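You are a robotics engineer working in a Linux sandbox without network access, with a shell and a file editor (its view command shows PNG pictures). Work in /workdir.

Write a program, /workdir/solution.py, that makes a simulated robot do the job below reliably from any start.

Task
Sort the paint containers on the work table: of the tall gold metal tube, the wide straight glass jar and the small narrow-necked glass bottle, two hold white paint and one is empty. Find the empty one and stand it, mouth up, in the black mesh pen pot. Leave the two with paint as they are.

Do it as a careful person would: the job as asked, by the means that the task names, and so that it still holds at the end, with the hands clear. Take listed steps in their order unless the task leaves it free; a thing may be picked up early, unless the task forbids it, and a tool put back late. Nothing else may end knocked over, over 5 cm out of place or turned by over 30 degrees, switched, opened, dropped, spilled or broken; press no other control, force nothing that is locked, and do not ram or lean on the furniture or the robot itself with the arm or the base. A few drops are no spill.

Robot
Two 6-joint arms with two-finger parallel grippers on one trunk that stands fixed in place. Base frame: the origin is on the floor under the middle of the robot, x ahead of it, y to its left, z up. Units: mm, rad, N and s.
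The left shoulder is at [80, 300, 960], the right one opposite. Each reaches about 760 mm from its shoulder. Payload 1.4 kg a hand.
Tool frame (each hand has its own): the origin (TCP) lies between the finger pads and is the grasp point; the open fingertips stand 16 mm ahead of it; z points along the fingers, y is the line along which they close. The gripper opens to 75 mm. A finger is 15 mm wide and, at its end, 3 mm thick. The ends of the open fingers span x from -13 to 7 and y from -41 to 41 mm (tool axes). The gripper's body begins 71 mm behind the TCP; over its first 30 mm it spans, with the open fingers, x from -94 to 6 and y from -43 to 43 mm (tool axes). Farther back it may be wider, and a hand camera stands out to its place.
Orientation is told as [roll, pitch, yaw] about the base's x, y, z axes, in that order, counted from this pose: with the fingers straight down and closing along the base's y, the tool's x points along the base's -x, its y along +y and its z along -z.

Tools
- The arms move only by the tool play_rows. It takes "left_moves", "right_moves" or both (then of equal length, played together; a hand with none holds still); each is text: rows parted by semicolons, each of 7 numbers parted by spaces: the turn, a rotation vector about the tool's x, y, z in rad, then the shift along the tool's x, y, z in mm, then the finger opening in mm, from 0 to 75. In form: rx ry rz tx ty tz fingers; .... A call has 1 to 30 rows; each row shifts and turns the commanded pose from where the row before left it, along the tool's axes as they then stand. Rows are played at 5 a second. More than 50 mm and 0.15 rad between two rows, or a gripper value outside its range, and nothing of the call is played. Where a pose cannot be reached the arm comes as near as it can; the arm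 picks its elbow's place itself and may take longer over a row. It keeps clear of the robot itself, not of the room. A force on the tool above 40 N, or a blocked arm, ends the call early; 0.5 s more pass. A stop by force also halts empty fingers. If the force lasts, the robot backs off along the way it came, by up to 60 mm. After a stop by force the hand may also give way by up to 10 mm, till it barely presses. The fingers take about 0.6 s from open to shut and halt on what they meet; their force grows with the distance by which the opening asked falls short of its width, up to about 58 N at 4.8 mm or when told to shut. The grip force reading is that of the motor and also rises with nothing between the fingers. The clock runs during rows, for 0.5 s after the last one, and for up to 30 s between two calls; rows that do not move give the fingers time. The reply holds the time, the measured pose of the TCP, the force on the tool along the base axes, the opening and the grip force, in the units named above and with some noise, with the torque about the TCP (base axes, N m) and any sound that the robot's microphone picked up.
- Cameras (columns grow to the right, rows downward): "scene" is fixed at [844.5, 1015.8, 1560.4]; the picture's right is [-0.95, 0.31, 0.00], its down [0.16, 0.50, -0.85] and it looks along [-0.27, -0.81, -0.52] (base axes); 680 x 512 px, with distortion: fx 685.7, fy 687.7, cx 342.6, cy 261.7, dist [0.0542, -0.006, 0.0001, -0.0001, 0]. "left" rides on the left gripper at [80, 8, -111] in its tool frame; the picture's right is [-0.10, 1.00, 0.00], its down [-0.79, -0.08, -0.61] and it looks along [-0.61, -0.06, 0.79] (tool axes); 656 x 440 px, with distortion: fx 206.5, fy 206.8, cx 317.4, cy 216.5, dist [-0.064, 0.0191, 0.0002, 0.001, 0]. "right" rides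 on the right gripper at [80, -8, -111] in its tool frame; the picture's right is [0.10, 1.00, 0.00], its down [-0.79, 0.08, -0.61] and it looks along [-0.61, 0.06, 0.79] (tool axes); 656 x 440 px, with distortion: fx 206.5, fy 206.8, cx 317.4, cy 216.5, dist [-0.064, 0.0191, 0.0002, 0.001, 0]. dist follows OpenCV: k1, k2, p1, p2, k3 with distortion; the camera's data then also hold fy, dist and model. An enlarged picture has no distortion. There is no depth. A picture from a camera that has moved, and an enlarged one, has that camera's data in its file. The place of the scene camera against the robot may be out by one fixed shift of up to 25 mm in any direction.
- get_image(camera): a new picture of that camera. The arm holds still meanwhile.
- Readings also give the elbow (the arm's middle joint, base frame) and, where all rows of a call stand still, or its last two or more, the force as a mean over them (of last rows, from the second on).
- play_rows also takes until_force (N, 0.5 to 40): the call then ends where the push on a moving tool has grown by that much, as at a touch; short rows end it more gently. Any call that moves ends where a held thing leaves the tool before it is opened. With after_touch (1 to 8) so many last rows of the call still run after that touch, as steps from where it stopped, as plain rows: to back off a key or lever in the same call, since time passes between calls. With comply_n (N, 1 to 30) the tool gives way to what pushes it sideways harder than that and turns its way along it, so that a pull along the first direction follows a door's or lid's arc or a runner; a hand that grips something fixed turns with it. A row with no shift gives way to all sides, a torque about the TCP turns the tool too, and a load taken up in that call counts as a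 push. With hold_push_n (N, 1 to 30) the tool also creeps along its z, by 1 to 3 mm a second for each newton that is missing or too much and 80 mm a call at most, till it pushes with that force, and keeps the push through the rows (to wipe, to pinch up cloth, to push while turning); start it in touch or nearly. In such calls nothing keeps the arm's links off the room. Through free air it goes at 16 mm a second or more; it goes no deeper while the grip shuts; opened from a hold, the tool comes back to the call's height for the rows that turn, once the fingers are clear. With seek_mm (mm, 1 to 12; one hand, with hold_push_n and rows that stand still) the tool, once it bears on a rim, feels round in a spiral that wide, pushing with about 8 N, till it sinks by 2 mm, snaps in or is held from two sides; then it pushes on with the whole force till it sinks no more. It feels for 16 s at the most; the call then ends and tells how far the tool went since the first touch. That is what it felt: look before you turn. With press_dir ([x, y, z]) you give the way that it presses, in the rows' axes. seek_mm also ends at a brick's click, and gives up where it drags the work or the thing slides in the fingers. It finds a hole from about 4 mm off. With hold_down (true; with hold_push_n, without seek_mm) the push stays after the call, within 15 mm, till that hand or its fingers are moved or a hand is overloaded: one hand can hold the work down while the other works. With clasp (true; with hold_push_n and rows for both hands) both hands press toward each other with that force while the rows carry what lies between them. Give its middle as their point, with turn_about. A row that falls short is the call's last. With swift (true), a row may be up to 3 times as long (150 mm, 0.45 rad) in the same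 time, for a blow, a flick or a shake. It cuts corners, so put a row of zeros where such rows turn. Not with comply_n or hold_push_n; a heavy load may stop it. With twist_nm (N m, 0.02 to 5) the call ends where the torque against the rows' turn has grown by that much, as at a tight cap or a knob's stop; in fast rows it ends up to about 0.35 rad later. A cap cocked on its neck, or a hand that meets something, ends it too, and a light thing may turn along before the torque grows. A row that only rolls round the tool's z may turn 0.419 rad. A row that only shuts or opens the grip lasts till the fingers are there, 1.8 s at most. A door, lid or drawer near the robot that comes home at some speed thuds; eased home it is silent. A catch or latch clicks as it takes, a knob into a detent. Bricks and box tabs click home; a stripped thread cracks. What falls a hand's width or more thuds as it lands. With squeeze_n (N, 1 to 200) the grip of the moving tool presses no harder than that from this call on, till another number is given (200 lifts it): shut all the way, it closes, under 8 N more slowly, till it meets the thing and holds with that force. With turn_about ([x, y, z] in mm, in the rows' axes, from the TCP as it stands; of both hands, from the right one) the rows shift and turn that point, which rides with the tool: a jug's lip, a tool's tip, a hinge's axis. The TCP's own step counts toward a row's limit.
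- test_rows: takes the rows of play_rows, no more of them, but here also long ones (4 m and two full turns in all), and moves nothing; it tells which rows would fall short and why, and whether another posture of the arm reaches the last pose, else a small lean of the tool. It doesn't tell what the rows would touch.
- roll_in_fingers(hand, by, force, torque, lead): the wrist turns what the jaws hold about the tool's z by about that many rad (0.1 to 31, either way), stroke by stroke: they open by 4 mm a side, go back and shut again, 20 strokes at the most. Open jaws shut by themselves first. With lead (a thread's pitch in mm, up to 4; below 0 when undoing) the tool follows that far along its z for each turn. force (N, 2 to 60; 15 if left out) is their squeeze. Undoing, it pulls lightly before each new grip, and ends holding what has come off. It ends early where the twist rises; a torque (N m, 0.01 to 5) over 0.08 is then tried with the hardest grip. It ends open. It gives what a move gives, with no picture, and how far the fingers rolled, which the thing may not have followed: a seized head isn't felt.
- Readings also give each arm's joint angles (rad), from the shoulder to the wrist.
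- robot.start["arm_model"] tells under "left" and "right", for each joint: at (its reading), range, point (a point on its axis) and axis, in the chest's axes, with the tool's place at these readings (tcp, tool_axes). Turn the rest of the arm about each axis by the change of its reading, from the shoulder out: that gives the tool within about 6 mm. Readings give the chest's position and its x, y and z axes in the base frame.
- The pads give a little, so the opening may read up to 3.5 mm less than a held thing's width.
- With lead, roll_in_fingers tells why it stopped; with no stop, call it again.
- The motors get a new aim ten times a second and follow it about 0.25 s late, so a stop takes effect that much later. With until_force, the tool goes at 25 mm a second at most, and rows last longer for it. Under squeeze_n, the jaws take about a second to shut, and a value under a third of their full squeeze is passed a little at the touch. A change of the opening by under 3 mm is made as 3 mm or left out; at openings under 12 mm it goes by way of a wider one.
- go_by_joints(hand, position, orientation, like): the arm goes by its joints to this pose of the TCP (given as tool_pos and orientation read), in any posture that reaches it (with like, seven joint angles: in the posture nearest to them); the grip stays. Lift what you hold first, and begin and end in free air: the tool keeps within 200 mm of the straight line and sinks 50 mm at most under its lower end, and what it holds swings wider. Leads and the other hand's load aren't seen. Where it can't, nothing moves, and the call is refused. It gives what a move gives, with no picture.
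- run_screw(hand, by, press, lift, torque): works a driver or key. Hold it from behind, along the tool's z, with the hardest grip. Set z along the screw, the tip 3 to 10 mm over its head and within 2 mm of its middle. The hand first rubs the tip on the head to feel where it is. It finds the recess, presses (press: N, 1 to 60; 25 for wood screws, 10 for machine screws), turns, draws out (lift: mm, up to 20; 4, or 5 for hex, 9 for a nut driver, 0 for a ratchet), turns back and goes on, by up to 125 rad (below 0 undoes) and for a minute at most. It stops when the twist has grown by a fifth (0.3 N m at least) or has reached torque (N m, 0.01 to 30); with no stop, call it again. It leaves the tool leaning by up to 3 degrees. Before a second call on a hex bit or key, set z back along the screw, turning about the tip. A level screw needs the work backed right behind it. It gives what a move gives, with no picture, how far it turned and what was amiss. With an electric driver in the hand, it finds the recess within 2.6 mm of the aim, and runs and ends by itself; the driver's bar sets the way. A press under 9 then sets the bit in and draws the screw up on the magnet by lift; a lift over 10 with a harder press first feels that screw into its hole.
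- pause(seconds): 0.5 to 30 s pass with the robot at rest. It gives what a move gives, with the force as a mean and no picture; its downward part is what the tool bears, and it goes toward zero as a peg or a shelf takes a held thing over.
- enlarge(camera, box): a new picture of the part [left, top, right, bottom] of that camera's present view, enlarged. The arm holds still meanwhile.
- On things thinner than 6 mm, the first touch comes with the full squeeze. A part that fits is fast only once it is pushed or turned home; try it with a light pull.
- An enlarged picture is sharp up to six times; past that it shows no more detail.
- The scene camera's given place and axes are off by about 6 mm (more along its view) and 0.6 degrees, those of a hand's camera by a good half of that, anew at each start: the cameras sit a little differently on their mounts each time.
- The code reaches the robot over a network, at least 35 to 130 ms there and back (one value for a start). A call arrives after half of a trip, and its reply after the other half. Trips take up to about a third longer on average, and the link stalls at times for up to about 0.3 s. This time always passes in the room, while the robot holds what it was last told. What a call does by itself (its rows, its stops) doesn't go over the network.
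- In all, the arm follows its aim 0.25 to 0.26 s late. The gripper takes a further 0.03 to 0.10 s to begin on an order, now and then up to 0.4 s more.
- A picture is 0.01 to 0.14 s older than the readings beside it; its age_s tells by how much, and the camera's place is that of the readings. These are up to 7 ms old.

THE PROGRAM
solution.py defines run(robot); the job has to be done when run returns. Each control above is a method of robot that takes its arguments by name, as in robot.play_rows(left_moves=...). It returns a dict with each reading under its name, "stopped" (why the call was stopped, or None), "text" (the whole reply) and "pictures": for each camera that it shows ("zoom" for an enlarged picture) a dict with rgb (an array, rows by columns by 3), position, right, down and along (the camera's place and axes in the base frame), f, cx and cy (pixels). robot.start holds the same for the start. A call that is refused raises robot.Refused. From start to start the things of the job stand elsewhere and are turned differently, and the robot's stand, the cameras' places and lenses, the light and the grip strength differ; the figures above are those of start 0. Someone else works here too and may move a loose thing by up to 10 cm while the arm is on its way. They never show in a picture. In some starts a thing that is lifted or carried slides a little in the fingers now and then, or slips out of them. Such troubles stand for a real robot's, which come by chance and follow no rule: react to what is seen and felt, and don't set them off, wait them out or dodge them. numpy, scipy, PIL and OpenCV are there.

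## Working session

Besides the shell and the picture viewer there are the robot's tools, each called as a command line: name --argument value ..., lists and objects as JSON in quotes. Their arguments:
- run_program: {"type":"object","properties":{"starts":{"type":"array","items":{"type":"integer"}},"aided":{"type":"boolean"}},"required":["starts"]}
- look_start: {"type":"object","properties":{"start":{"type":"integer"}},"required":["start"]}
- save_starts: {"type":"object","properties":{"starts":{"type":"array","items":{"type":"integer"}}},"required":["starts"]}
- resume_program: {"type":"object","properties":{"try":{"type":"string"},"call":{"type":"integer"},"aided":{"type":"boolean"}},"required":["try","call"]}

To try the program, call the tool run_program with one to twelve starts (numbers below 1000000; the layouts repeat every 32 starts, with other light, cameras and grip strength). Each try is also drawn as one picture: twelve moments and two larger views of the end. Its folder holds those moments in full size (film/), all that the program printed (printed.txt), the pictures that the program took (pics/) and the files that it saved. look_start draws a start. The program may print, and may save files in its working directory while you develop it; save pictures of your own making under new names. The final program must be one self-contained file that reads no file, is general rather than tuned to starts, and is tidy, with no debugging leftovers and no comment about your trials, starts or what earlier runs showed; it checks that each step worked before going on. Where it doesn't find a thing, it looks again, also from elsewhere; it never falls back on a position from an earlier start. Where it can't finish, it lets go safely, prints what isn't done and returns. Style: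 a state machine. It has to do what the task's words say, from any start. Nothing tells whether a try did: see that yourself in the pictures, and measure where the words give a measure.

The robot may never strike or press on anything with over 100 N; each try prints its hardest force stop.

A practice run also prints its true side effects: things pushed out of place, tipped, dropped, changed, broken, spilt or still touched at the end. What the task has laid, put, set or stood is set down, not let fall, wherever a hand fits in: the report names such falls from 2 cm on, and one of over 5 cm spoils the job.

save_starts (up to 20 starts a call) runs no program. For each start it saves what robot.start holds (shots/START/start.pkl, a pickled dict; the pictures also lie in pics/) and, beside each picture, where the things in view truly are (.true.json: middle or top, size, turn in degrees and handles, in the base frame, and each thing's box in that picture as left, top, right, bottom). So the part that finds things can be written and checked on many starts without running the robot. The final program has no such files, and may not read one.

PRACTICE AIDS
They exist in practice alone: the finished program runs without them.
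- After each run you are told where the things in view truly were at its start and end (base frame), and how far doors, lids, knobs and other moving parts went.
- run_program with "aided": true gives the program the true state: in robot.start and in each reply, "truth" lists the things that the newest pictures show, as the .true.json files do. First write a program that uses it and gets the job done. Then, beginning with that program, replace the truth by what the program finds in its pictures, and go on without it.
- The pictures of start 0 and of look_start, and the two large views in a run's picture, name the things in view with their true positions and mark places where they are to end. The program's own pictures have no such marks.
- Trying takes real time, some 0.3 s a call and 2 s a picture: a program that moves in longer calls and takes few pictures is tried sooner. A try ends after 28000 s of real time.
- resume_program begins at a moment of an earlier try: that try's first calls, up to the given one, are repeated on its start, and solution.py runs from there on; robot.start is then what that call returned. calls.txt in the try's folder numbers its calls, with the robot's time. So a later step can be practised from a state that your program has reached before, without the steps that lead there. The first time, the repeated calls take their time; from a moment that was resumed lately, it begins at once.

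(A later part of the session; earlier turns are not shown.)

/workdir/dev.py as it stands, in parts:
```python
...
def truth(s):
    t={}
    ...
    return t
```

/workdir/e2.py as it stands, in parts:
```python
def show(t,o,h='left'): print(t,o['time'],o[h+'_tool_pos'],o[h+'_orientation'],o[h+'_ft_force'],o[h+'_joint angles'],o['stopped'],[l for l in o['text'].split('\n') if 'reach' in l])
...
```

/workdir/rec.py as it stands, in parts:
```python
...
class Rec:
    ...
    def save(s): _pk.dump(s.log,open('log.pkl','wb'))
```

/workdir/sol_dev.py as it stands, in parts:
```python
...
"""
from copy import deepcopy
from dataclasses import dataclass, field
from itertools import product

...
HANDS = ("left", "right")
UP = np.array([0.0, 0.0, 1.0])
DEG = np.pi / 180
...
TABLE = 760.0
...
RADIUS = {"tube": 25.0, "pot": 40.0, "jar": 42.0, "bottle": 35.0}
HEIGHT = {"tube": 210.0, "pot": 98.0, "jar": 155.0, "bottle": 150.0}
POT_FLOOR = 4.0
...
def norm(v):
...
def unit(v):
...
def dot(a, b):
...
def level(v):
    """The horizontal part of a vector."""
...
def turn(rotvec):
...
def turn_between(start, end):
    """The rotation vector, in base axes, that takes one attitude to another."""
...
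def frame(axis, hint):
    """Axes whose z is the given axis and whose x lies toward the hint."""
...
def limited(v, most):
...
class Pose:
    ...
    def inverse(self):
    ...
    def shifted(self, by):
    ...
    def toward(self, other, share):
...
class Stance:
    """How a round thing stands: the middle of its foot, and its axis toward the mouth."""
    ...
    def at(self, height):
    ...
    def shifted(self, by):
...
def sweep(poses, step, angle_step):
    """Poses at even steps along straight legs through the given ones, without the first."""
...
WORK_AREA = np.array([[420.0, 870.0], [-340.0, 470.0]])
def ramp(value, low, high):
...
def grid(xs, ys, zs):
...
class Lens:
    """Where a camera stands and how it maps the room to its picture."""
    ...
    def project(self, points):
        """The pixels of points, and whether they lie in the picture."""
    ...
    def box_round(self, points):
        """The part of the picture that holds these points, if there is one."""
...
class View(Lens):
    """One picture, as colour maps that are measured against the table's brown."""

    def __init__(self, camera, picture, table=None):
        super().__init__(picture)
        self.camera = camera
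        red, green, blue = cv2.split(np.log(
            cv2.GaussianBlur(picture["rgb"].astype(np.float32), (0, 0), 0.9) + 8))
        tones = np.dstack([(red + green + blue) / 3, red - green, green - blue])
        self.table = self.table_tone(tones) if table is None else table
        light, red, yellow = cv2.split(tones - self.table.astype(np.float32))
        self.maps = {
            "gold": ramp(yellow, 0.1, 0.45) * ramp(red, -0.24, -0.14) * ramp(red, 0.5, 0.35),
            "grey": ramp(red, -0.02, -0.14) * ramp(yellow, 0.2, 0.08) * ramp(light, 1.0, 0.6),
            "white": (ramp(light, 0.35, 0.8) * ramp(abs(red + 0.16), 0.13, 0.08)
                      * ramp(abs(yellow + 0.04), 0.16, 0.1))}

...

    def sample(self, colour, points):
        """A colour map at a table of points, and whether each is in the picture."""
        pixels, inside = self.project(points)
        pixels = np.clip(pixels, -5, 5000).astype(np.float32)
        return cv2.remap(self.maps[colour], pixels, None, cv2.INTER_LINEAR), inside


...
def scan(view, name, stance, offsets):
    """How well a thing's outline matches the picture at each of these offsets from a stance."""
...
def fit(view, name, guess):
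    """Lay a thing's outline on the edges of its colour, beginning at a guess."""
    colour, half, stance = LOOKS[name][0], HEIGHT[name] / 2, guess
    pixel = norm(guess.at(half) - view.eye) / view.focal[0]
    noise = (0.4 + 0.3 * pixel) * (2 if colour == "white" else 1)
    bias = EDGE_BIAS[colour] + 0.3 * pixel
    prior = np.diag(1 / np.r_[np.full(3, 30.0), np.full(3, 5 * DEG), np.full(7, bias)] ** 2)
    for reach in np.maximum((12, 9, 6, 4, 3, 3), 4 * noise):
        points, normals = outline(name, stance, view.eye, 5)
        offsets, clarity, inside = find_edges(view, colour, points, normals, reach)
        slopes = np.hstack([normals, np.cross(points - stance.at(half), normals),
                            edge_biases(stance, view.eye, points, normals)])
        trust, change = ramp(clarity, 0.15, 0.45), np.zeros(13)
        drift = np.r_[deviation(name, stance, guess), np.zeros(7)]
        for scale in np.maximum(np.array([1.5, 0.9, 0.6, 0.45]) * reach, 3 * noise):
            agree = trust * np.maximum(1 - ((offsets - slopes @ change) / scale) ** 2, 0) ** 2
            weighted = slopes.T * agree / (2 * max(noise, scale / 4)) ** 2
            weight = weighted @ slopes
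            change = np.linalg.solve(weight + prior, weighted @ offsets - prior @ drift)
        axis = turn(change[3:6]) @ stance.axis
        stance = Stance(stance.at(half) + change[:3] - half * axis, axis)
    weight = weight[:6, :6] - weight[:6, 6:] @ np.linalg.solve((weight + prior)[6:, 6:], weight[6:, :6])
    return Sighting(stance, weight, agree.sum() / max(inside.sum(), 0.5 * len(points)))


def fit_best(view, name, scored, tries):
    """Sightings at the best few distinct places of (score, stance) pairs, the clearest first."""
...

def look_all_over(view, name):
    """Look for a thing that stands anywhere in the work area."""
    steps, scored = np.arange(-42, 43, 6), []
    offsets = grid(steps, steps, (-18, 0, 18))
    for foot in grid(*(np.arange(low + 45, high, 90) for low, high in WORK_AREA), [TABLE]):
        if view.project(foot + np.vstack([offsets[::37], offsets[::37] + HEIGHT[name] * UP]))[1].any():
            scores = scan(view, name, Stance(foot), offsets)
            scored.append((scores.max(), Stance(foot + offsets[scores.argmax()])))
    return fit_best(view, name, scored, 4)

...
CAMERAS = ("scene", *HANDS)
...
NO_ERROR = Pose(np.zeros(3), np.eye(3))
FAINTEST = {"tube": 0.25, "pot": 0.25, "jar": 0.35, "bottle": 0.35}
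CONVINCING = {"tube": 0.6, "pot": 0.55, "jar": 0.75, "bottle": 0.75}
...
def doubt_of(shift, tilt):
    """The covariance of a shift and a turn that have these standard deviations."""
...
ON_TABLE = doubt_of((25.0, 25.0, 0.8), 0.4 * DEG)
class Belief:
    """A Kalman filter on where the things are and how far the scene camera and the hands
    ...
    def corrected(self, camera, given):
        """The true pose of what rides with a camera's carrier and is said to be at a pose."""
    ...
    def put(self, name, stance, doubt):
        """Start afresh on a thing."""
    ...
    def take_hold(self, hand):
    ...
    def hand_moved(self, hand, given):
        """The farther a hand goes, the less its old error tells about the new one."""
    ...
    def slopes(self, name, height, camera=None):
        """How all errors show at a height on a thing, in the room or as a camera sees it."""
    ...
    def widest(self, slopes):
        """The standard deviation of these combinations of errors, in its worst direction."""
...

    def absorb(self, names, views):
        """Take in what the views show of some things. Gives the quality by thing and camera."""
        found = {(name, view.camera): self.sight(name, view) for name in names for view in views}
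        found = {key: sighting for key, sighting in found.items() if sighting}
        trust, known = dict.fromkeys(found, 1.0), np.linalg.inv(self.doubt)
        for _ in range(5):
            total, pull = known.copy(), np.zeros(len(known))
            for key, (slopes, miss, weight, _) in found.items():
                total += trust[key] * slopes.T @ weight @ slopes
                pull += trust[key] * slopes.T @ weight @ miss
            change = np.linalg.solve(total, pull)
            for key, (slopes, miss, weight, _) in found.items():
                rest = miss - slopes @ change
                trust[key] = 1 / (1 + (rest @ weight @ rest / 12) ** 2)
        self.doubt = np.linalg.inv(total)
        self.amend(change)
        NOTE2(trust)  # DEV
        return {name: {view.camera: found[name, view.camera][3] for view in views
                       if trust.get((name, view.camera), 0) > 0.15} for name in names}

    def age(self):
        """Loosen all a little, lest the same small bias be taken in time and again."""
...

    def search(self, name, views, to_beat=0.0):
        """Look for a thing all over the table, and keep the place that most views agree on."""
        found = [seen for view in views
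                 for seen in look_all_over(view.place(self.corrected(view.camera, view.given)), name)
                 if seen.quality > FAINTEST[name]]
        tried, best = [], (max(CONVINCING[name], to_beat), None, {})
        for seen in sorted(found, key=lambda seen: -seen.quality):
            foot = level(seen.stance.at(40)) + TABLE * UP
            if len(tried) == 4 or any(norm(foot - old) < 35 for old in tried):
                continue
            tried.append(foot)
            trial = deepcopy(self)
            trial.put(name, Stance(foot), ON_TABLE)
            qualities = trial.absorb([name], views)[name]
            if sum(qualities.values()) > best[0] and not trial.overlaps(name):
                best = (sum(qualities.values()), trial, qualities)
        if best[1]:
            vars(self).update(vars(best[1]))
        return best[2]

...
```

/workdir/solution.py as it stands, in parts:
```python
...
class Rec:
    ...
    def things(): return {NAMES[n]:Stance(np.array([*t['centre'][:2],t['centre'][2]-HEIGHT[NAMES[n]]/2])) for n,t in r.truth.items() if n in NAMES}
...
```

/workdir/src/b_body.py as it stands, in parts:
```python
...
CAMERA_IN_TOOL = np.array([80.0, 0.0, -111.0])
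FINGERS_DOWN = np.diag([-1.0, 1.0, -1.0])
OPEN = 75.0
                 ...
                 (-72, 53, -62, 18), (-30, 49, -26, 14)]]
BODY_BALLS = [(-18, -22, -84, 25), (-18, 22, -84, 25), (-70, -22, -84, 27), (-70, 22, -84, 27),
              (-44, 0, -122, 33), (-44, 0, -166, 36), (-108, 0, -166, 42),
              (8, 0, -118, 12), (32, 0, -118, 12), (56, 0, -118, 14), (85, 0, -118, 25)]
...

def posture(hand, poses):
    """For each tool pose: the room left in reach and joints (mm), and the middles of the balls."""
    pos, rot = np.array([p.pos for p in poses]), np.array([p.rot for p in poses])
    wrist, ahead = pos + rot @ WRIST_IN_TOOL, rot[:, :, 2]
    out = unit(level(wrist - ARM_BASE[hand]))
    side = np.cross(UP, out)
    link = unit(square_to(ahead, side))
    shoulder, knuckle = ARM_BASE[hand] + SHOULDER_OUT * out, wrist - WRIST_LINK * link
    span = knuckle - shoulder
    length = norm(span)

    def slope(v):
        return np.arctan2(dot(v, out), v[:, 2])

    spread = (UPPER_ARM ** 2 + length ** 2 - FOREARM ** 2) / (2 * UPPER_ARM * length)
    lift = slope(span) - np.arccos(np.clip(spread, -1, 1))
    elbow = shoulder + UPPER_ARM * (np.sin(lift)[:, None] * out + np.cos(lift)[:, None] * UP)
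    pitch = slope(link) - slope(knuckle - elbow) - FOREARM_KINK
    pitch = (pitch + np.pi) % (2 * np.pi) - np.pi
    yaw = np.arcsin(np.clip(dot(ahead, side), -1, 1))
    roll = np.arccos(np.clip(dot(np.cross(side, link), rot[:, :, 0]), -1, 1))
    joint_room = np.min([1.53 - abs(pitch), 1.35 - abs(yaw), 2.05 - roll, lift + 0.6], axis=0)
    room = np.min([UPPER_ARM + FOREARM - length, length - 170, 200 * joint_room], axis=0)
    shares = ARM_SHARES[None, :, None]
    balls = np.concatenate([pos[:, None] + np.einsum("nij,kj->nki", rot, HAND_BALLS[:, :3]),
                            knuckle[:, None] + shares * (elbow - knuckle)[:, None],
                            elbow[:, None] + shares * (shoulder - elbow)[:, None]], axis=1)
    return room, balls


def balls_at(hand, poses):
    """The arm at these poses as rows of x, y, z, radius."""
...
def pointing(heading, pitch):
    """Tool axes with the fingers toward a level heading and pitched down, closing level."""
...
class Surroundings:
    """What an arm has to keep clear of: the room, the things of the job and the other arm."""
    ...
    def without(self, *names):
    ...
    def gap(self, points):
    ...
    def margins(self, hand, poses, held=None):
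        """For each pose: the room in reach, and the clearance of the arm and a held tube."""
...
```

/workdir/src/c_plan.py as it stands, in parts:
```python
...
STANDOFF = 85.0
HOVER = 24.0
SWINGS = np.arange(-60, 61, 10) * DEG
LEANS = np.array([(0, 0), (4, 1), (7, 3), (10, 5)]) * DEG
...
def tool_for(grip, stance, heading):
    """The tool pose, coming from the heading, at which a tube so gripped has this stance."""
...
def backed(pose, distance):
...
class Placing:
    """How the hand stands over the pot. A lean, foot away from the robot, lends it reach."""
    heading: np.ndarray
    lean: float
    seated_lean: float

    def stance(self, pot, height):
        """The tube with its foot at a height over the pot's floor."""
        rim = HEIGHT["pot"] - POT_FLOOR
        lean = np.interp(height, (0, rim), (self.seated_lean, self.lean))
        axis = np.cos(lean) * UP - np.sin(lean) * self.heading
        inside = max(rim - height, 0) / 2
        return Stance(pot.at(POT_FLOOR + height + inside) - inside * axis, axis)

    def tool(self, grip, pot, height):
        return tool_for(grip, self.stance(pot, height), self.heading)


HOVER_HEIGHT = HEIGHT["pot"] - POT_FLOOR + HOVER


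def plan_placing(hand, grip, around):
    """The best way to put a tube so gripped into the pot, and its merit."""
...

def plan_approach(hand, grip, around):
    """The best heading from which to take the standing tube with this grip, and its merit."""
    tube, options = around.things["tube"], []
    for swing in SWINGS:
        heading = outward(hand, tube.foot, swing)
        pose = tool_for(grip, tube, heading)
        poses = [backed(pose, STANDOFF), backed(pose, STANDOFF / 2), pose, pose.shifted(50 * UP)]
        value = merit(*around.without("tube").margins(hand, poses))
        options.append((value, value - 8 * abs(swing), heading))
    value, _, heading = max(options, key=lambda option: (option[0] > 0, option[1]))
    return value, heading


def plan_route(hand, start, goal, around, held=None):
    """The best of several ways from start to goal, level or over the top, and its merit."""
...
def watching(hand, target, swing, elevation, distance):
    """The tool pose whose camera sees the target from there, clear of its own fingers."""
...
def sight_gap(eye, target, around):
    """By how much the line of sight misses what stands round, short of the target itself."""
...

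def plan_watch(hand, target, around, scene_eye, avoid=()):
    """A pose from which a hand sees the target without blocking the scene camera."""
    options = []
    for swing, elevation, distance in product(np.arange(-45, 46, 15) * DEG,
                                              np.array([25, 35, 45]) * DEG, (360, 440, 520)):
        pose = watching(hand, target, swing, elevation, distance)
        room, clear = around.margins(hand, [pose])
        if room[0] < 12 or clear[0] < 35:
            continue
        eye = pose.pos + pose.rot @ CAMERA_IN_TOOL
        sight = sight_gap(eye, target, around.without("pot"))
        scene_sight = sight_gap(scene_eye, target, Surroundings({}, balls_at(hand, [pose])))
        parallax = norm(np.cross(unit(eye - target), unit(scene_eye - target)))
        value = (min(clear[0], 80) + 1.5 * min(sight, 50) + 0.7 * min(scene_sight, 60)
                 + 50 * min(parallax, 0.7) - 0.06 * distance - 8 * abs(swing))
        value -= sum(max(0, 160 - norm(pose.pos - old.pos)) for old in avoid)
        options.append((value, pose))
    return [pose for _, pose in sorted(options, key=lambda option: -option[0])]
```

```bash
cd /workdir; python - <<'E'
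s=open('src/b_body.py').read()
s=s.replace("BODY_BALLS = [(-18, -22, -84, 25), (-18, 22, -84, 25), (-70, -22, -84, 27), (-70, 22, -84, 27),\n              (-44, 0, -122, 33),","BODY_BALLS = [(-18, -22, -84, 25), (-14, 0, -84, 22), (-18, 22, -84, 25),\n              (-70, -22, -84, 27), (-70, 22, -84, 27), (-44, 0, -122, 33),\n             ")
open('src/b_body.py','w').write(s)

s=open('src/e_vision.py').read()
s=s.replace('''    def __init__(self, camera, picture, table=None):
        super().__init__(picture)
        self.camera = camera
''','''    def __init__(self, camera, picture, table, arm_balls):
        super().__init__(picture)
        self.camera, self.arm_balls = camera, arm_balls
''')
s=s.replace('''    def sample(self''','''    def hides(self, points):
        """Whether an arm is in front of each point."""
        middles, radii = self.arm_balls[:, :3] - self.eye, self.arm_balls[:, 3] + 4
        apart = norm(middles) > radii + 20
        middles, rays = middles[apart], unit(points - self.eye)
        nearest = np.clip(rays @ middles.T, 0, norm(points - self.eye)[:, None])
        return (norm(nearest[..., None] * rays[:, None] - middles) < radii[apart]).any(axis=1)

    def sample(self''')
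s=s.replace('''        trust, change = ramp(clarity, 0.15, 0.45), np.zeros(13)
''','''        inside &= ~view.hides(points + offsets[:, None] * normals)
        trust, change = inside * ramp(clarity, 0.15, 0.45), np.zeros(13)
''')
a=s.index('def look_all_over')
s=s[:a]+'''def look_all_over(view, name, area):
    """Look for a thing that stands anywhere in an area, given as ranges of x and y."""
    steps, scored = np.arange(-42, 43, 6), []
    offsets = grid(steps, steps, (-18, 0, 18))
    for foot in grid(*(np.arange(low + 45, high, 90) for low, high in area), [TABLE]):
        if view.project(foot + np.vstack([offsets[::37], offsets[::37] + HEIGHT[name] * UP]))[1].any():
            scores = scan(view, name, Stance(foot), offsets)
            scored.append((scores.max(), Stance(foot + offsets[scores.argmax()])))
    return fit_best(view, name, scored, 4)
'''
open('src/e_vision.py','w').write(s)

s=open('src/f_belief.py').read()
s=s.replace('''    def absorb(self, names, views):
        """Take in what the views show of some things. Gives the quality by thing and camera."""
        found = {(name, view.camera): self.sight(name, view) for name in names for view in views}
''','''    def absorb(self, views):
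        """Take in what the views show near the known places. Gives the quality by thing and camera."""
        found = {(name, view.camera): self.sight(name, view) for name in self.things for view in views}
''').replace("> 0.15} for name in names}","> 0.15} for name in RADIUS}")
a=s.index('    def search(self')
s=s[:a]+'''    def other_places(self, name, views):
        """Where else these views suggest that a thing may stand, the likeliest first."""
        known = self.things.get(name)
        area = WORK_AREA if known is None else known.foot[:2, None] + np.array([-135, 135])
        found = [seen for view in views
                 for seen in look_all_over(view.place(self.corrected(view.camera, view.given)), name, area)]
        places = []
        for seen in sorted(found, key=lambda seen: -seen.quality):
            foot = level(seen.stance.at(40)) + TABLE * UP
            if seen.quality > FAINTEST[name] + 0.08 and all(norm(foot - old) > 35 for old in places):
                places.append(foot)
        return places[:3]

    def mixes_up_glass(self):
        feet = [self.things[name].foot for name in ("jar", "bottle") if name in self.things]
        return len(feet) == 2 and norm(feet[0] - feet[1]) < 55

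    def updated(self, views):
        """The belief after these views, and the quality of each sighting by thing and camera.
        A thing that some view misses is tried at other places, for it may have been moved."""
        def outcome(before):
            after = deepcopy(before)
            seen = after.absorb(views)
            return after, seen, sum(sum(qualities.values()) for qualities in seen.values())

        self.age()
        before = self
        after, seen, score = outcome(before)
        for name in RADIUS:
            if name == "tube" and self.holder:
                continue
            to_beat = score + 0.3
            for foot in after.other_places(name, [view for view in views if view.camera not in seen[name]]):
                moved = deepcopy(before)
                moved.put(name, Stance(foot), ON_TABLE)
                trial, trial_seen, trial_score = outcome(moved)
                if (trial_score > to_beat and sum(trial_seen[name].values()) > CONVINCING[name]
                        and not trial.mixes_up_glass()):
                    NOTE3(name, foot, trial_seen[name], seen[name])  # DEV
                    before, after, seen = moved, trial, trial_seen
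                    score = to_beat = trial_score
        return after, seen
'''
open('src/f_belief.py','w').write(s)

s=open('src/c_plan.py').read()
a=s.index('def plan_watch')
s=s[:a]+'''def plan_watch(hand, target, around, scene_eye, other_eyes):
    """Poses, the best first, from which a hand sees the target at an angle to other eyes."""
    options = []
    for swing, elevation, distance in product(np.arange(-60, 61, 15) * DEG,
                                              np.array([22, 33, 44, 55]) * DEG, (300, 370, 440, 520)):
        pose = watching(hand, target, swing, elevation, distance)
        room, clear = around.margins(hand, [pose])
        if room[0] < 12 or clear[0] < 35:
            continue
        eye = pose.pos + pose.rot @ CAMERA_IN_TOOL
        sight = sight_gap(eye, target, around.without("pot", "tube"))
        scene_sight = sight_gap(scene_eye, target, Surroundings({}, balls_at(hand, [pose])))
        parallax = min(norm(np.cross(unit(eye - target), unit(other - target))) for other in other_eyes)
        value = (min(clear[0], 80) + 1.5 * min(sight, 50) + min(scene_sight, 60)
                 + 120 * min(parallax, 0.65) - 0.06 * distance - 8 * abs(swing))
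        options.append((value, pose))
    return [pose for _, pose in sorted(options, key=lambda option: -option[0])]


def lookout(hand, ahead, aside, inward):
    """A pose high over the near edge of the table, from which the hand's camera overlooks it."""
    side = 1 if hand == "left" else -1
    return Pose(np.array([ahead, side * aside, 1090.0]),
                pointing(turn(-side * inward * UP)[:, 0], 65 * DEG))
'''
s=s.replace('''    heading: np.ndarray
    placing: Placing


def plan_job''','''    heading: np.ndarray
    placing: Placing

    @property
    def watcher(self):
        return other_hand(self.hand)


def plan_job''')
s=s.replace("HOVER_HEIGHT = HEIGHT[\"pot\"] - POT_FLOOR + HOVER\n\n\n","").replace("HOVER = 24.0\n","RIM = HEIGHT[\"pot\"] - POT_FLOOR\nHOVER_HEIGHT = RIM + 24\n")
s=s.replace('''        rim = HEIGHT["pot"] - POT_FLOOR
        lean = np.interp(height, (0, rim)''','''        lean = np.interp(height, (0, RIM)''').replace("max(rim - height, 0)","max(RIM - height, 0)")
open('src/c_plan.py','w').write(s)
s=open('src/b_body.py').read()
s=s.replace('def posture(','''def other_hand(hand):
    return HANDS[hand == HANDS[0]]


def posture(''')
open('src/b_body.py','w').write(s)
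E
git init -q . 2>/dev/null; rm src/d_rig.py; mv src/g_dev.py src/z_dev.py
cat > src/g_rig.py <<'E'

# ---------------------------------------------------------------- the robot's controls

class Stopped(Exception):
    """A move ended early, or the tube left the hand."""


def box_corners(name, stance, margin):
    """The corners of a box round a thing."""
    side = np.array([-1, 1]) * (RADIUS[name] + margin)
    return stance.foot + grid(side, side, (-margin, HEIGHT[name] + margin)) @ frame(stance.axis, (1, 0, 0)).T


class Rig:
    """The robot's controls and cameras, in terms of true poses as the belief has them."""

    def __init__(self, robot):
        self.robot = robot
        self.readings = dict(robot.start)
        self.command = {hand: self.read(hand) for hand in HANDS}
        self.fingers = dict.fromkeys(HANDS, OPEN)
        self.lenses = {camera: Lens(robot.start["pictures"][camera]) for camera in CAMERAS}
        self.belief = Belief({"scene": self.lenses["scene"].given, **self.command})
        self.mounts = {camera: self.belief.given[camera].inverse() @ self.lenses[camera].given
                       for camera in CAMERAS}
        self.table_tones = {}

    def read(self, hand):
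        attitude = Rotation.from_euler("xyz", self.readings[hand + "_orientation"]).as_matrix()
        return Pose(np.array(self.readings[hand + "_tool_pos"], float), attitude @ FINGERS_DOWN)

    def pose(self, hand):
        return self.belief.pose(hand)

    def opening(self, hand):
        return self.readings[hand + "_opening"]

    def play(self, hand, commands, **options):
        """Play one row for each commanded pose."""
        for first in range(0, len(commands), 30):
            rows = []
            for pose in commands[first:first + 30]:
                step = self.command[hand].inverse() @ pose
                row = [*Rotation.from_matrix(step.rot).as_rotvec(), *step.pos, self.fingers[hand]]
                rows.append(" ".join(f"{value:.5f}" for value in row))
                self.command[hand] = pose
            reply = self.robot.play_rows(**{hand + "_moves": "; ".join(rows)}, **options)
            self.readings.update(reply)
            self.belief.hand_moved(hand, self.read(hand))
            if reply["stopped"] or "out of reach" in reply["text"]:
                self.command[hand] = self.read(hand)
            if reply["stopped"]:
                raise Stopped(reply["stopped"])

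    def move(self, hand, poses, step=26.0):
        """Go through poses and ease into the last, keeping the lead that the soft joints need."""
        now, told = self.read(hand), self.command[hand]
        lead, twist = limited(told.pos - now.pos, 35), turn(limited(turn_between(now.rot, told.rot), 0.08))
        aims = [pose @ self.belief.error[hand].inverse() for pose in poses]
        commands = [told] + sweep([told] + [Pose(aim.pos + lead, twist @ aim.rot) for aim in aims],
                                  step, step / 250)
        self.play(hand, commands[1:-1] + [commands[-2].toward(commands[-1], s) for s in (0.65, 1)])

    def settle(self, hand, target, point=NO_ERROR.pos, step=12.0):
        """Go to a pose close by, then take out what friction leaves at a point of the tool."""
        aim = target @ self.belief.error[hand].inverse()
        self.move(hand, [target], step)
        for _ in range(2):
            now = self.read(hand)
            miss = aim.pos - now.pos + (aim.rot - now.rot) @ point
            if norm(level(miss)) < 2 and abs(miss[2]) < 7 and norm(turn_between(now.rot, aim.rot)) < 0.03:
                return
            self.move(hand, [now.toward(aim, 0.8) @ self.belief.error[hand]], step)

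    def set_fingers(self, hand, openings):
        for opening in openings:
            self.fingers[hand] = opening
            self.play(hand, [self.command[hand]])

    def look(self, cameras, close_on=()):
        """Take pictures of some things, or of the work area, and bring the belief up to date."""
        belief, views = self.belief, []
        points = [box_corners(name, belief.things[name], 40) for name in close_on]
        points = points or [grid(*WORK_AREA, (TABLE, TABLE + 230))]
        balls = np.vstack([balls_at(hand, [self.pose(hand)]) for hand in HANDS])
        for camera in cameras:
            box = self.lenses[camera].place(belief.pose(camera) @ self.mounts[camera]).box_round(np.vstack(points))
            if box:
                picture = self.robot.enlarge(camera=camera, box=box)["pictures"]["zoom"]
                views.append(View(camera, picture, self.table_tones.get(camera), balls))
                self.table_tones[camera] = views[-1].table
        self.belief, seen = belief.updated(views)
        LOOKED(self, views, seen)  # DEV
        return seen
E
cat > src/h_job.py <<'E'

# ---------------------------------------------------------------- the job

LOOKOUTS = [(400, 240, 28 * DEG), (330, 340, 40 * DEG), (430, 140, 0.0)]
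HELD_WIDTH = (36.0, 58.0)
LEAST_OVERLAP = 30.0
MOST_VISITS = 10


class State(Enum):
    RAISE = "raise_hands"
    SURVEY = "survey"
    PLAN = "make_plan"
    APPROACH = "approach"
    REACH = "reach"
    GRASP = "grasp"
    LIFT = "lift"
    CARRY = "carry"
    ALIGN = "align"
    INSERT = "insert"
    RELEASE = "release"
    VERIFY = "verify"
    PUT_BACK = "put_back"
    RECOVER = "recover"
    DONE = "done"


class Stuck(Exception):
    """The job can't be finished."""


class Job:
    """The state machine. Each state is a method that returns the next state."""

    def __init__(self, robot):
        self.robot, self.rig = robot, Rig(robot)
        self.plan = self.home = None
        self.planned_feet = {}

    def run(self):
        state, visits = State.RAISE, Counter()
        try:
            while state is not State.DONE:
                visits[state] += 1
                ENTER(self, state)  # DEV
                if visits[state] > MOST_VISITS:
                    raise Stuck(f"step {state.name} keeps failing")
                try:
                    state = getattr(self, state.value)()
                except (Stopped, self.robot.Refused) as trouble:
                    print(f"{state.name} was cut short: {trouble}")
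                    state = State.RECOVER
        except Stuck as reason:
            self.give_up(reason)
        else:
            print("Done: the empty tube stands mouth up in the pen pot.")

    # ------------------------------------------------------------ what is known

    @property
    def belief(self):
        return self.rig.belief

    @property
    def tube(self):
        return self.belief.things["tube"]

    @property
    def pot(self):
        return self.belief.things["pot"]

    def around(self, hand):
        other = other_hand(hand)
        around = Surroundings(dict(self.belief.things), balls_at(other, [self.rig.pose(other)]))
        return around.without("tube") if hand == self.belief.holder else around

    def note_places(self):
        self.planned_feet = {name: stance.foot for name, stance in self.belief.things.items()
                             if not (name == "tube" and self.belief.holder)}

    def something_moved(self):
        return any(norm(self.belief.things[name].foot - foot) > 18
                   for name, foot in self.planned_feet.items())

    def height_in_pot(self):
        return self.tube.foot[2] - self.pot.foot[2] - POT_FLOOR

    def tube_in_pot(self):
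        return (self.height_in_pot() < RIM - 6
                and norm(level(self.tube.foot - self.pot.foot)) < RADIUS["pot"] - RADIUS["tube"] + 8)

    def holds_tube(self, hand):
        return self.rig.fingers[hand] == 0 and HELD_WIDTH[0] < self.rig.opening(hand) < HELD_WIDTH[1]

    def grip_is_short(self):
        """Whether the tube has slid so far that another slide would take it out of the fingers."""
        grip = self.belief.grip
        return dot(grip.at(HEIGHT["tube"]), grip.axis) < LEAST_OVERLAP

    def look(self, close_on=(), cameras=CAMERAS):
        """Look at some things, and all round if one of them doesn't show."""
        if self.belief.holder and not self.holds_tube(self.belief.holder):
            raise Stopped("the tube has left the fingers")
        seen = self.rig.look(cameras, close_on)
        return seen if all(seen[name] for name in close_on) else self.rig.look(CAMERAS)

    # ------------------------------------------------------------ moves

    def go_to_any(self, hand, goals):
        """Take an empty hand to the first of some poses to which there is a clear way."""
        for goal in goals:
            value, way = plan_route(hand, self.rig.pose(hand), goal, self.around(hand))
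            if value > 0:
                self.rig.move(hand, way[1:])
                return True
        return False

    def travel(self, way):
        """Take the working hand along a way, leg by leg, while nothing has moved or slid."""
        hand, grip = self.plan.hand, self.belief.grip
        poses = sweep(way, 20, 0.08)
        ends = [end for end in range(len(poses) - 4, 1, -8)][::-1] + [len(poses)]
        for first, end in zip([0] + ends, ends):
            self.rig.move(hand, poses[first:end], 18 if grip else 26)
            self.look()
            if self.something_moved() or (grip and norm(self.belief.grip.foot - grip.foot) > 14):
                return False
        return True

    def move_tube(self, stance, heading, step=12.0):
        grip = self.belief.grip
        self.rig.settle(self.plan.hand, tool_for(grip, stance, heading), grip.foot, step)

    def present_heading(self):
        return unit(level(self.rig.pose(self.plan.hand).rot[:, 2]))

    def post_watcher(self, work, other_eyes):
        """Put the free hand where its camera sees the pot and is out of the way of the work."""
        plan = self.plan
        around = Surroundings(dict(self.belief.things), balls_at(plan.hand, work))
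        poses = plan_watch(plan.watcher, self.pot.at(105), around, self.belief.pose("scene").pos, other_eyes)
        return self.go_to_any(plan.watcher, poses[:6] + [lookout(plan.watcher, *LOOKOUTS[1])])

    def work_at_pot(self, grip):
        poses = [self.plan.placing.tool(grip, self.pot, height) for height in (HOVER_HEIGHT + 20, 0)]
        return poses + [backed(poses[-1], STANDOFF)]

    def lower_onto(self, stance, heading):
        """Bring the tube down till the support takes it and the hand sinks no more."""
        self.move_tube(stance, heading, 9)
        for _ in range(4):
            hand, above = self.plan.hand, self.tube.foot[2] - stance.foot[2]
            before = self.rig.read(hand).pos[2]
            self.rig.move(hand, [self.rig.pose(hand).shifted(-np.clip(above + 8, 8, 18) * UP)], 6)
            if above < 8 and before - self.rig.read(hand).pos[2] < 3 or above < -4:
                return

    def let_go(self):
        """Open the fingers and draw them back from the tube."""
        hand = self.plan.hand
        if self.belief.holder:
            foot = self.tube.foot
            support = TABLE + POT_FLOOR * self.tube_in_pot()
            self.belief.let_go(Stance(level(foot) + support * UP), doubt_of((10.0, 10.0, 2.0), 4 * DEG))
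        self.rig.set_fingers(hand, (56, OPEN))
        self.rig.move(hand, [backed(self.rig.pose(hand), STANDOFF)], 14)

    # ------------------------------------------------------------ states

    def raise_hands(self):
        for hand in HANDS:
            self.rig.move(hand, [self.rig.pose(hand).shifted(100 * UP)])
        return State.SURVEY

    def survey(self):
        """Find the things. The jar and the bottle are found by their white paint,
        so where both show, the tube is the empty one."""
        sightings = Counter()
        for place in LOOKOUTS:
            for hand in HANDS:
                self.go_to_any(hand, [lookout(hand, *place)])
            for name, qualities in self.rig.look(CAMERAS).items():
                sightings[name] += len(qualities)
            if all(sightings[name] >= 2 for name in RADIUS):
                break
        for name in ("jar", "bottle"):
            if name not in self.belief.things:
                raise Stuck(f"no paint shows in the {name}, so the tube isn't known to be the empty one")
        for name in ("tube", "pot"):
            if not sightings[name]:
                raise Stuck(f"the {name} isn't seen standing on the table")
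        return State.VERIFY if self.tube_in_pot() else State.PLAN

    def make_plan(self):
        self.note_places()
        plan = plan_job(Surroundings(dict(self.belief.things)))
        if not plan:
            raise Stuck("neither hand has a clear way to take the tube to the pot")
        self.plan, self.home = plan, self.tube.foot
        at_tube = tool_for(plan.grip, self.tube, plan.heading)
        work = [backed(at_tube, STANDOFF), at_tube, at_tube.shifted(120 * UP), *self.work_at_pot(plan.grip)]
        self.post_watcher(work + [work[2].toward(work[3], 0.5)], [self.belief.pose("scene").pos])
        return State.APPROACH

    def approach(self):
        plan = self.plan
        goal = backed(tool_for(plan.grip, self.tube, plan.heading), STANDOFF)
        value, way = plan_route(plan.hand, self.rig.pose(plan.hand), goal, self.around(plan.hand))
        if value <= 0:
            return State.SURVEY
        return State.REACH if self.travel(way) else State.PLAN

    def reach(self):
        """Close in on the tube in stages, aiming by the hand's own camera."""
        plan, stages = self.plan, [STANDOFF, 46, 0]

        def goal():
            return backed(tool_for(plan.grip, self.tube, plan.heading), stages[0])

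        def on_aim():
            miss = self.rig.pose(plan.hand).inverse() @ goal()
            up, aside, ahead = abs(miss.pos)
            slack = stages[0] / 20
            return aside < 3.5 + slack and ahead < 6 + 2 * slack and up < 9 + slack

        for _ in range(9):
            if on_aim() and len(stages) > 1:
                stages.pop(0)
            self.rig.settle(plan.hand, goal())
            seen = self.look(["tube"], (plan.hand, "scene"))
            if self.something_moved() or plan.hand not in seen["tube"]:
                break
            if on_aim() and len(stages) == 1:
                return State.GRASP
        self.rig.move(plan.hand, [backed(self.rig.pose(plan.hand), STANDOFF - stages[0])], 14)
        return State.PLAN if self.something_moved() else State.SURVEY

    def grasp(self):
        self.rig.set_fingers(self.plan.hand, (58, 0))
        if not self.holds_tube(self.plan.hand):
            raise Stopped("the fingers didn't close on the tube")
        self.belief.take_hold(self.plan.hand)
        self.home = self.tube.foot
        return State.LIFT

    def lift(self):
        for _ in range(3):
            foot = self.tube.foot
            self.move_tube(Stance(level(foot) + max(foot[2] + 10, TABLE + 34) * UP), self.present_heading())
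            self.look(["tube"])
            if self.grip_is_short():
                return State.PUT_BACK
            if self.tube.foot[2] > TABLE + 16:
                return State.CARRY
        return State.PUT_BACK

    def carry(self):
        plan, grip = self.plan, self.belief.grip
        self.note_places()
        if self.tube.foot[2] < TABLE + 12:
            return State.LIFT
        value, plan.placing = plan_placing(plan.hand, grip, Surroundings(dict(self.belief.things)))
        if value <= 0 or self.grip_is_short():
            return State.PUT_BACK
        work = self.work_at_pot(grip)
        if min(self.around(plan.hand).margins(plan.hand, work)[1]) < 12:
            self.post_watcher(work + [self.rig.pose(plan.hand)], [self.belief.pose("scene").pos])
        # The higher it comes in, the less a slide on the way matters.
        for height in (HOVER_HEIGHT + 20, HOVER_HEIGHT):
            goal = plan.placing.tool(grip, self.pot, height)
            value, way = plan_route(plan.hand, self.rig.pose(plan.hand), goal, self.around(plan.hand), grip)
            if value > 0 and (height == HOVER_HEIGHT or posture(plan.hand, [goal])[0][0] > 20):
                return State.ALIGN if self.travel(way) else State.CARRY
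        return State.PUT_BACK

    def align(self):
        """Bring the tube's foot just over the middle of the pot, as seen from two sides."""
        placing, eyes = self.plan.placing, []
        for _ in range(12):
            seen = self.look(["tube", "pot"])
            goal = placing.stance(self.pot, RIM + 12)
            aside, above = norm(level(goal.foot - self.tube.foot)), self.height_in_pot() - RIM
            doubt = self.belief.widest((self.belief.slopes("tube", 0) - self.belief.slopes("pot", RIM))[:2])
            SAY("aside %.1f above %.0f doubt %.1f tilt %.1f" % (aside, above, doubt, norm(goal.axis - self.tube.axis) / DEG))  # DEV
            if self.something_moved() or aside > 30:
                return State.CARRY
            if doubt > 3.6 or not seen["pot"] or not seen["tube"]:
                eyes.append((self.rig.pose(self.plan.watcher) @ self.rig.mounts[self.plan.watcher]).pos)
                self.post_watcher(self.work_at_pot(self.belief.grip), eyes)
            elif aside < 3.5 and above < 22 and norm(goal.axis - self.tube.axis) < 3 * DEG or self.tube_in_pot():
                return State.INSERT
            elif aside > 7 and above < 8:
                self.move_tube(self.tube.shifted((20 - above) * UP), placing.heading)
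            else:
                self.move_tube(goal.shifted(min(aside, 12) * UP * (aside > 7)), placing.heading)
        return State.PUT_BACK

    def insert(self):
        placing = self.plan.placing
        if self.height_in_pot() > 70:
            self.move_tube(placing.stance(self.pot, 58), placing.heading, 9)
            self.look(["tube", "pot"])
            if not self.tube_in_pot():
                return State.RECOVER
        self.lower_onto(placing.stance(self.pot, 0), placing.heading)
        self.look(["tube", "pot"])
        return State.RELEASE if self.tube_in_pot() and self.height_in_pot() < 10 else State.RECOVER

    def release(self):
        self.let_go()
        return State.VERIFY

    def verify(self):
        hand = self.plan.hand if self.plan else HANDS[0]
        self.go_to_any(hand, [lookout(hand, *place) for place in LOOKOUTS])
        seen = self.look(["tube", "pot"])
        if seen["tube"] and seen["pot"] and self.tube_in_pot() and self.tube.tilt < 16 * DEG:
            return State.DONE
        return State.SURVEY

    def put_back(self):
        """Stand the tube on the table again, to take it anew."""
        hand, grip = self.plan.hand, self.belief.grip
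        self.note_places()
        others = [stance.foot for name, stance in self.belief.things.items() if name != "tube"]
        spots = [self.home] + [level(self.home + share * (foot - self.home)) + TABLE * UP
                               for foot in others for share in (0.25, 0.5)]
        for spot in sorted(spots, key=lambda spot: norm(spot - self.tube.foot) + norm(spot - self.home)):
            around = self.around(hand)
            there = Surroundings({**around.things, "tube": Stance(spot)}, around.balls)
            value, heading = plan_approach(hand, grip, there)
            if value <= 0 or around.gap(Stance(spot).at(np.array([20.0, 90.0]))).min() < RADIUS["tube"] + 14:
                continue
            goal = tool_for(grip, Stance(spot + 25 * UP), heading)
            value, way = plan_route(hand, self.rig.pose(hand), goal, around, grip)
            if value > 0:
                if not self.travel(way):
                    return State.PUT_BACK
                self.lower_onto(Stance(spot), heading)
                self.let_go()
                self.look(["tube"])
                return State.PLAN
        raise Stuck("there is no free place to stand the tube")

    def recover(self):
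        hand = self.belief.holder
        if hand and self.holds_tube(hand):
            self.look(["tube", "pot"])
            if not self.tube_in_pot():
                return State.LIFT
            return State.RELEASE if self.height_in_pot() < 15 else State.INSERT
        if self.plan:
            self.let_go()
        return State.SURVEY

    def give_up(self, reason):
        print(f"Not done: the empty container isn't in the pen pot, because {reason}.")
        with suppress(Stuck, Stopped, self.robot.Refused):
            if self.belief.holder and not self.tube_in_pot():
                self.put_back()
        with suppress(Stopped, self.robot.Refused):
            if self.belief.holder:
                support = TABLE + POT_FLOOR * self.tube_in_pot()
                self.lower_onto(Stance(level(self.tube.foot) + support * UP), self.present_heading())
                self.let_go()
            for hand in HANDS:
                self.go_to_any(hand, [lookout(hand, *place) for place in LOOKOUTS])


def run(robot):
    Job(robot).run()
E
sed -i 's/^from copy import deepcopy/from collections import Counter\nfrom contextlib import suppress\nfrom copy import deepcopy/; s/^from itertools import/from enum import Enum\nfrom itertools import/' src/a_head.py
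cat > src/z_dev.py <<'E'
def NOTE(*a): pass  # DEV
def NOTE2(*a): pass  # DEV
def NOTE3(*a): pass  # DEV
def LOOKED(*a): pass  # DEV
def ENTER(*a): pass  # DEV
def SAY(*a): pass  # DEV
E
cat > trace.py <<'E'

import builtins,time as _t,traceback
NAMES={'metal tube vase':'tube','pen pot':'pot','small cylinder vase':'jar','bud vase':'bottle'}
OUT=open('detail.txt','w');G={'n':0,'path':[],'rej':[],'looks':[]}
def SAY(*a): builtins.print(*a,file=OUT,flush=True)
def NOTE3(n,foot,new,old): SAY('   PLACE',n,foot.round(),{c:round(q,2) for c,q in new.items()},'was',{c:round(q,2) for c,q in old.items()})
def ENTER(job,state):
    G['path'].append(state.name[:3]);G['rec'].tag=state.name;p=job.plan
    SAY('==',state.name,'call',len(G['rec'].log)-1,'t',job.rig.readings['time'],*((p.hand,'h%.0f p%.0f lean %.0f'%(-(p.grip.foot+8*UP)@p.grip.axis,np.degrees(np.arcsin(-p.grip.axis[2])),p.placing.lean/DEG)) if p and state.name in('APPROACH','ALIGN') else ()))
def LOOKED(rig,views,seen):
    B=rig.belief;T={NAMES[n]:t for n,t in G['rec'].truth.items() if n in NAMES};line='  L%d c%d'%(len(G['looks']),len(G['rec'].log)-1)
    for n,st in B.things.items():
        c=st.at(HEIGHT[n]/2);line+=' | %s %-6s %.0f %.0f'%(n[0],''.join('%s%d'%(k[0],min(9,10*x)) for k,x in seen[n].items()),*c[:2])
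        if n in T: line+=' (%.0f %.0f)'%tuple((c-T[n]['centre'])[:2])
        if n=='tube':
            line+=' z%.0f t%.0f'%(st.foot[2]-TABLE,st.tilt/DEG)
            if n in T: line+=' (%.0f t%.0f)'%(c[2]-T[n]['centre'][2],T[n]['tilt'])
    if B.holder: line+=' ov %.0f'%dot(B.grip.at(210.),B.grip.axis)
    SAY(line)
    G['looks'].append(dict(call=len(G['rec'].log)-1,things={n:(s.foot,s.axis) for n,s in B.things.items()},views=[(v.camera,)+(lambda p:(p.pos,p.rot))(B.corrected(v.camera,v.given)) for v in views],tones=dict(rig.table_tones),balls=views[0].arm_balls if views else None,state=G['rec'].tag))
def run(robot):
    r=G['rec']=Rec(robot)
    try: Job(r).run()
    except Exception: print(traceback.format_exc()[-700:])
    finally:
        r.save();_pk.dump(G['looks'],open('looks.pkl','wb'));print(' '.join(G['path']))
E
cat > mk.sh <<'E'
#!/bin/bash
cd /workdir
if [ "$1" = final ]; then cat src/[a-y]*.py | grep -v '# DEV$' > solution.py
else cat src/*.py rec.py trace.py > solution.py; fi
python -c "import ast;ast.parse(open('/workdir/solution.py').read())" && wc -l solution.py
E
chmod +x mk.sh; ./mk.sh; python -c "import dev"; python -m pyflakes sol_dev.py 2>/dev/null | head
```

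```text
1368 solution.py
```

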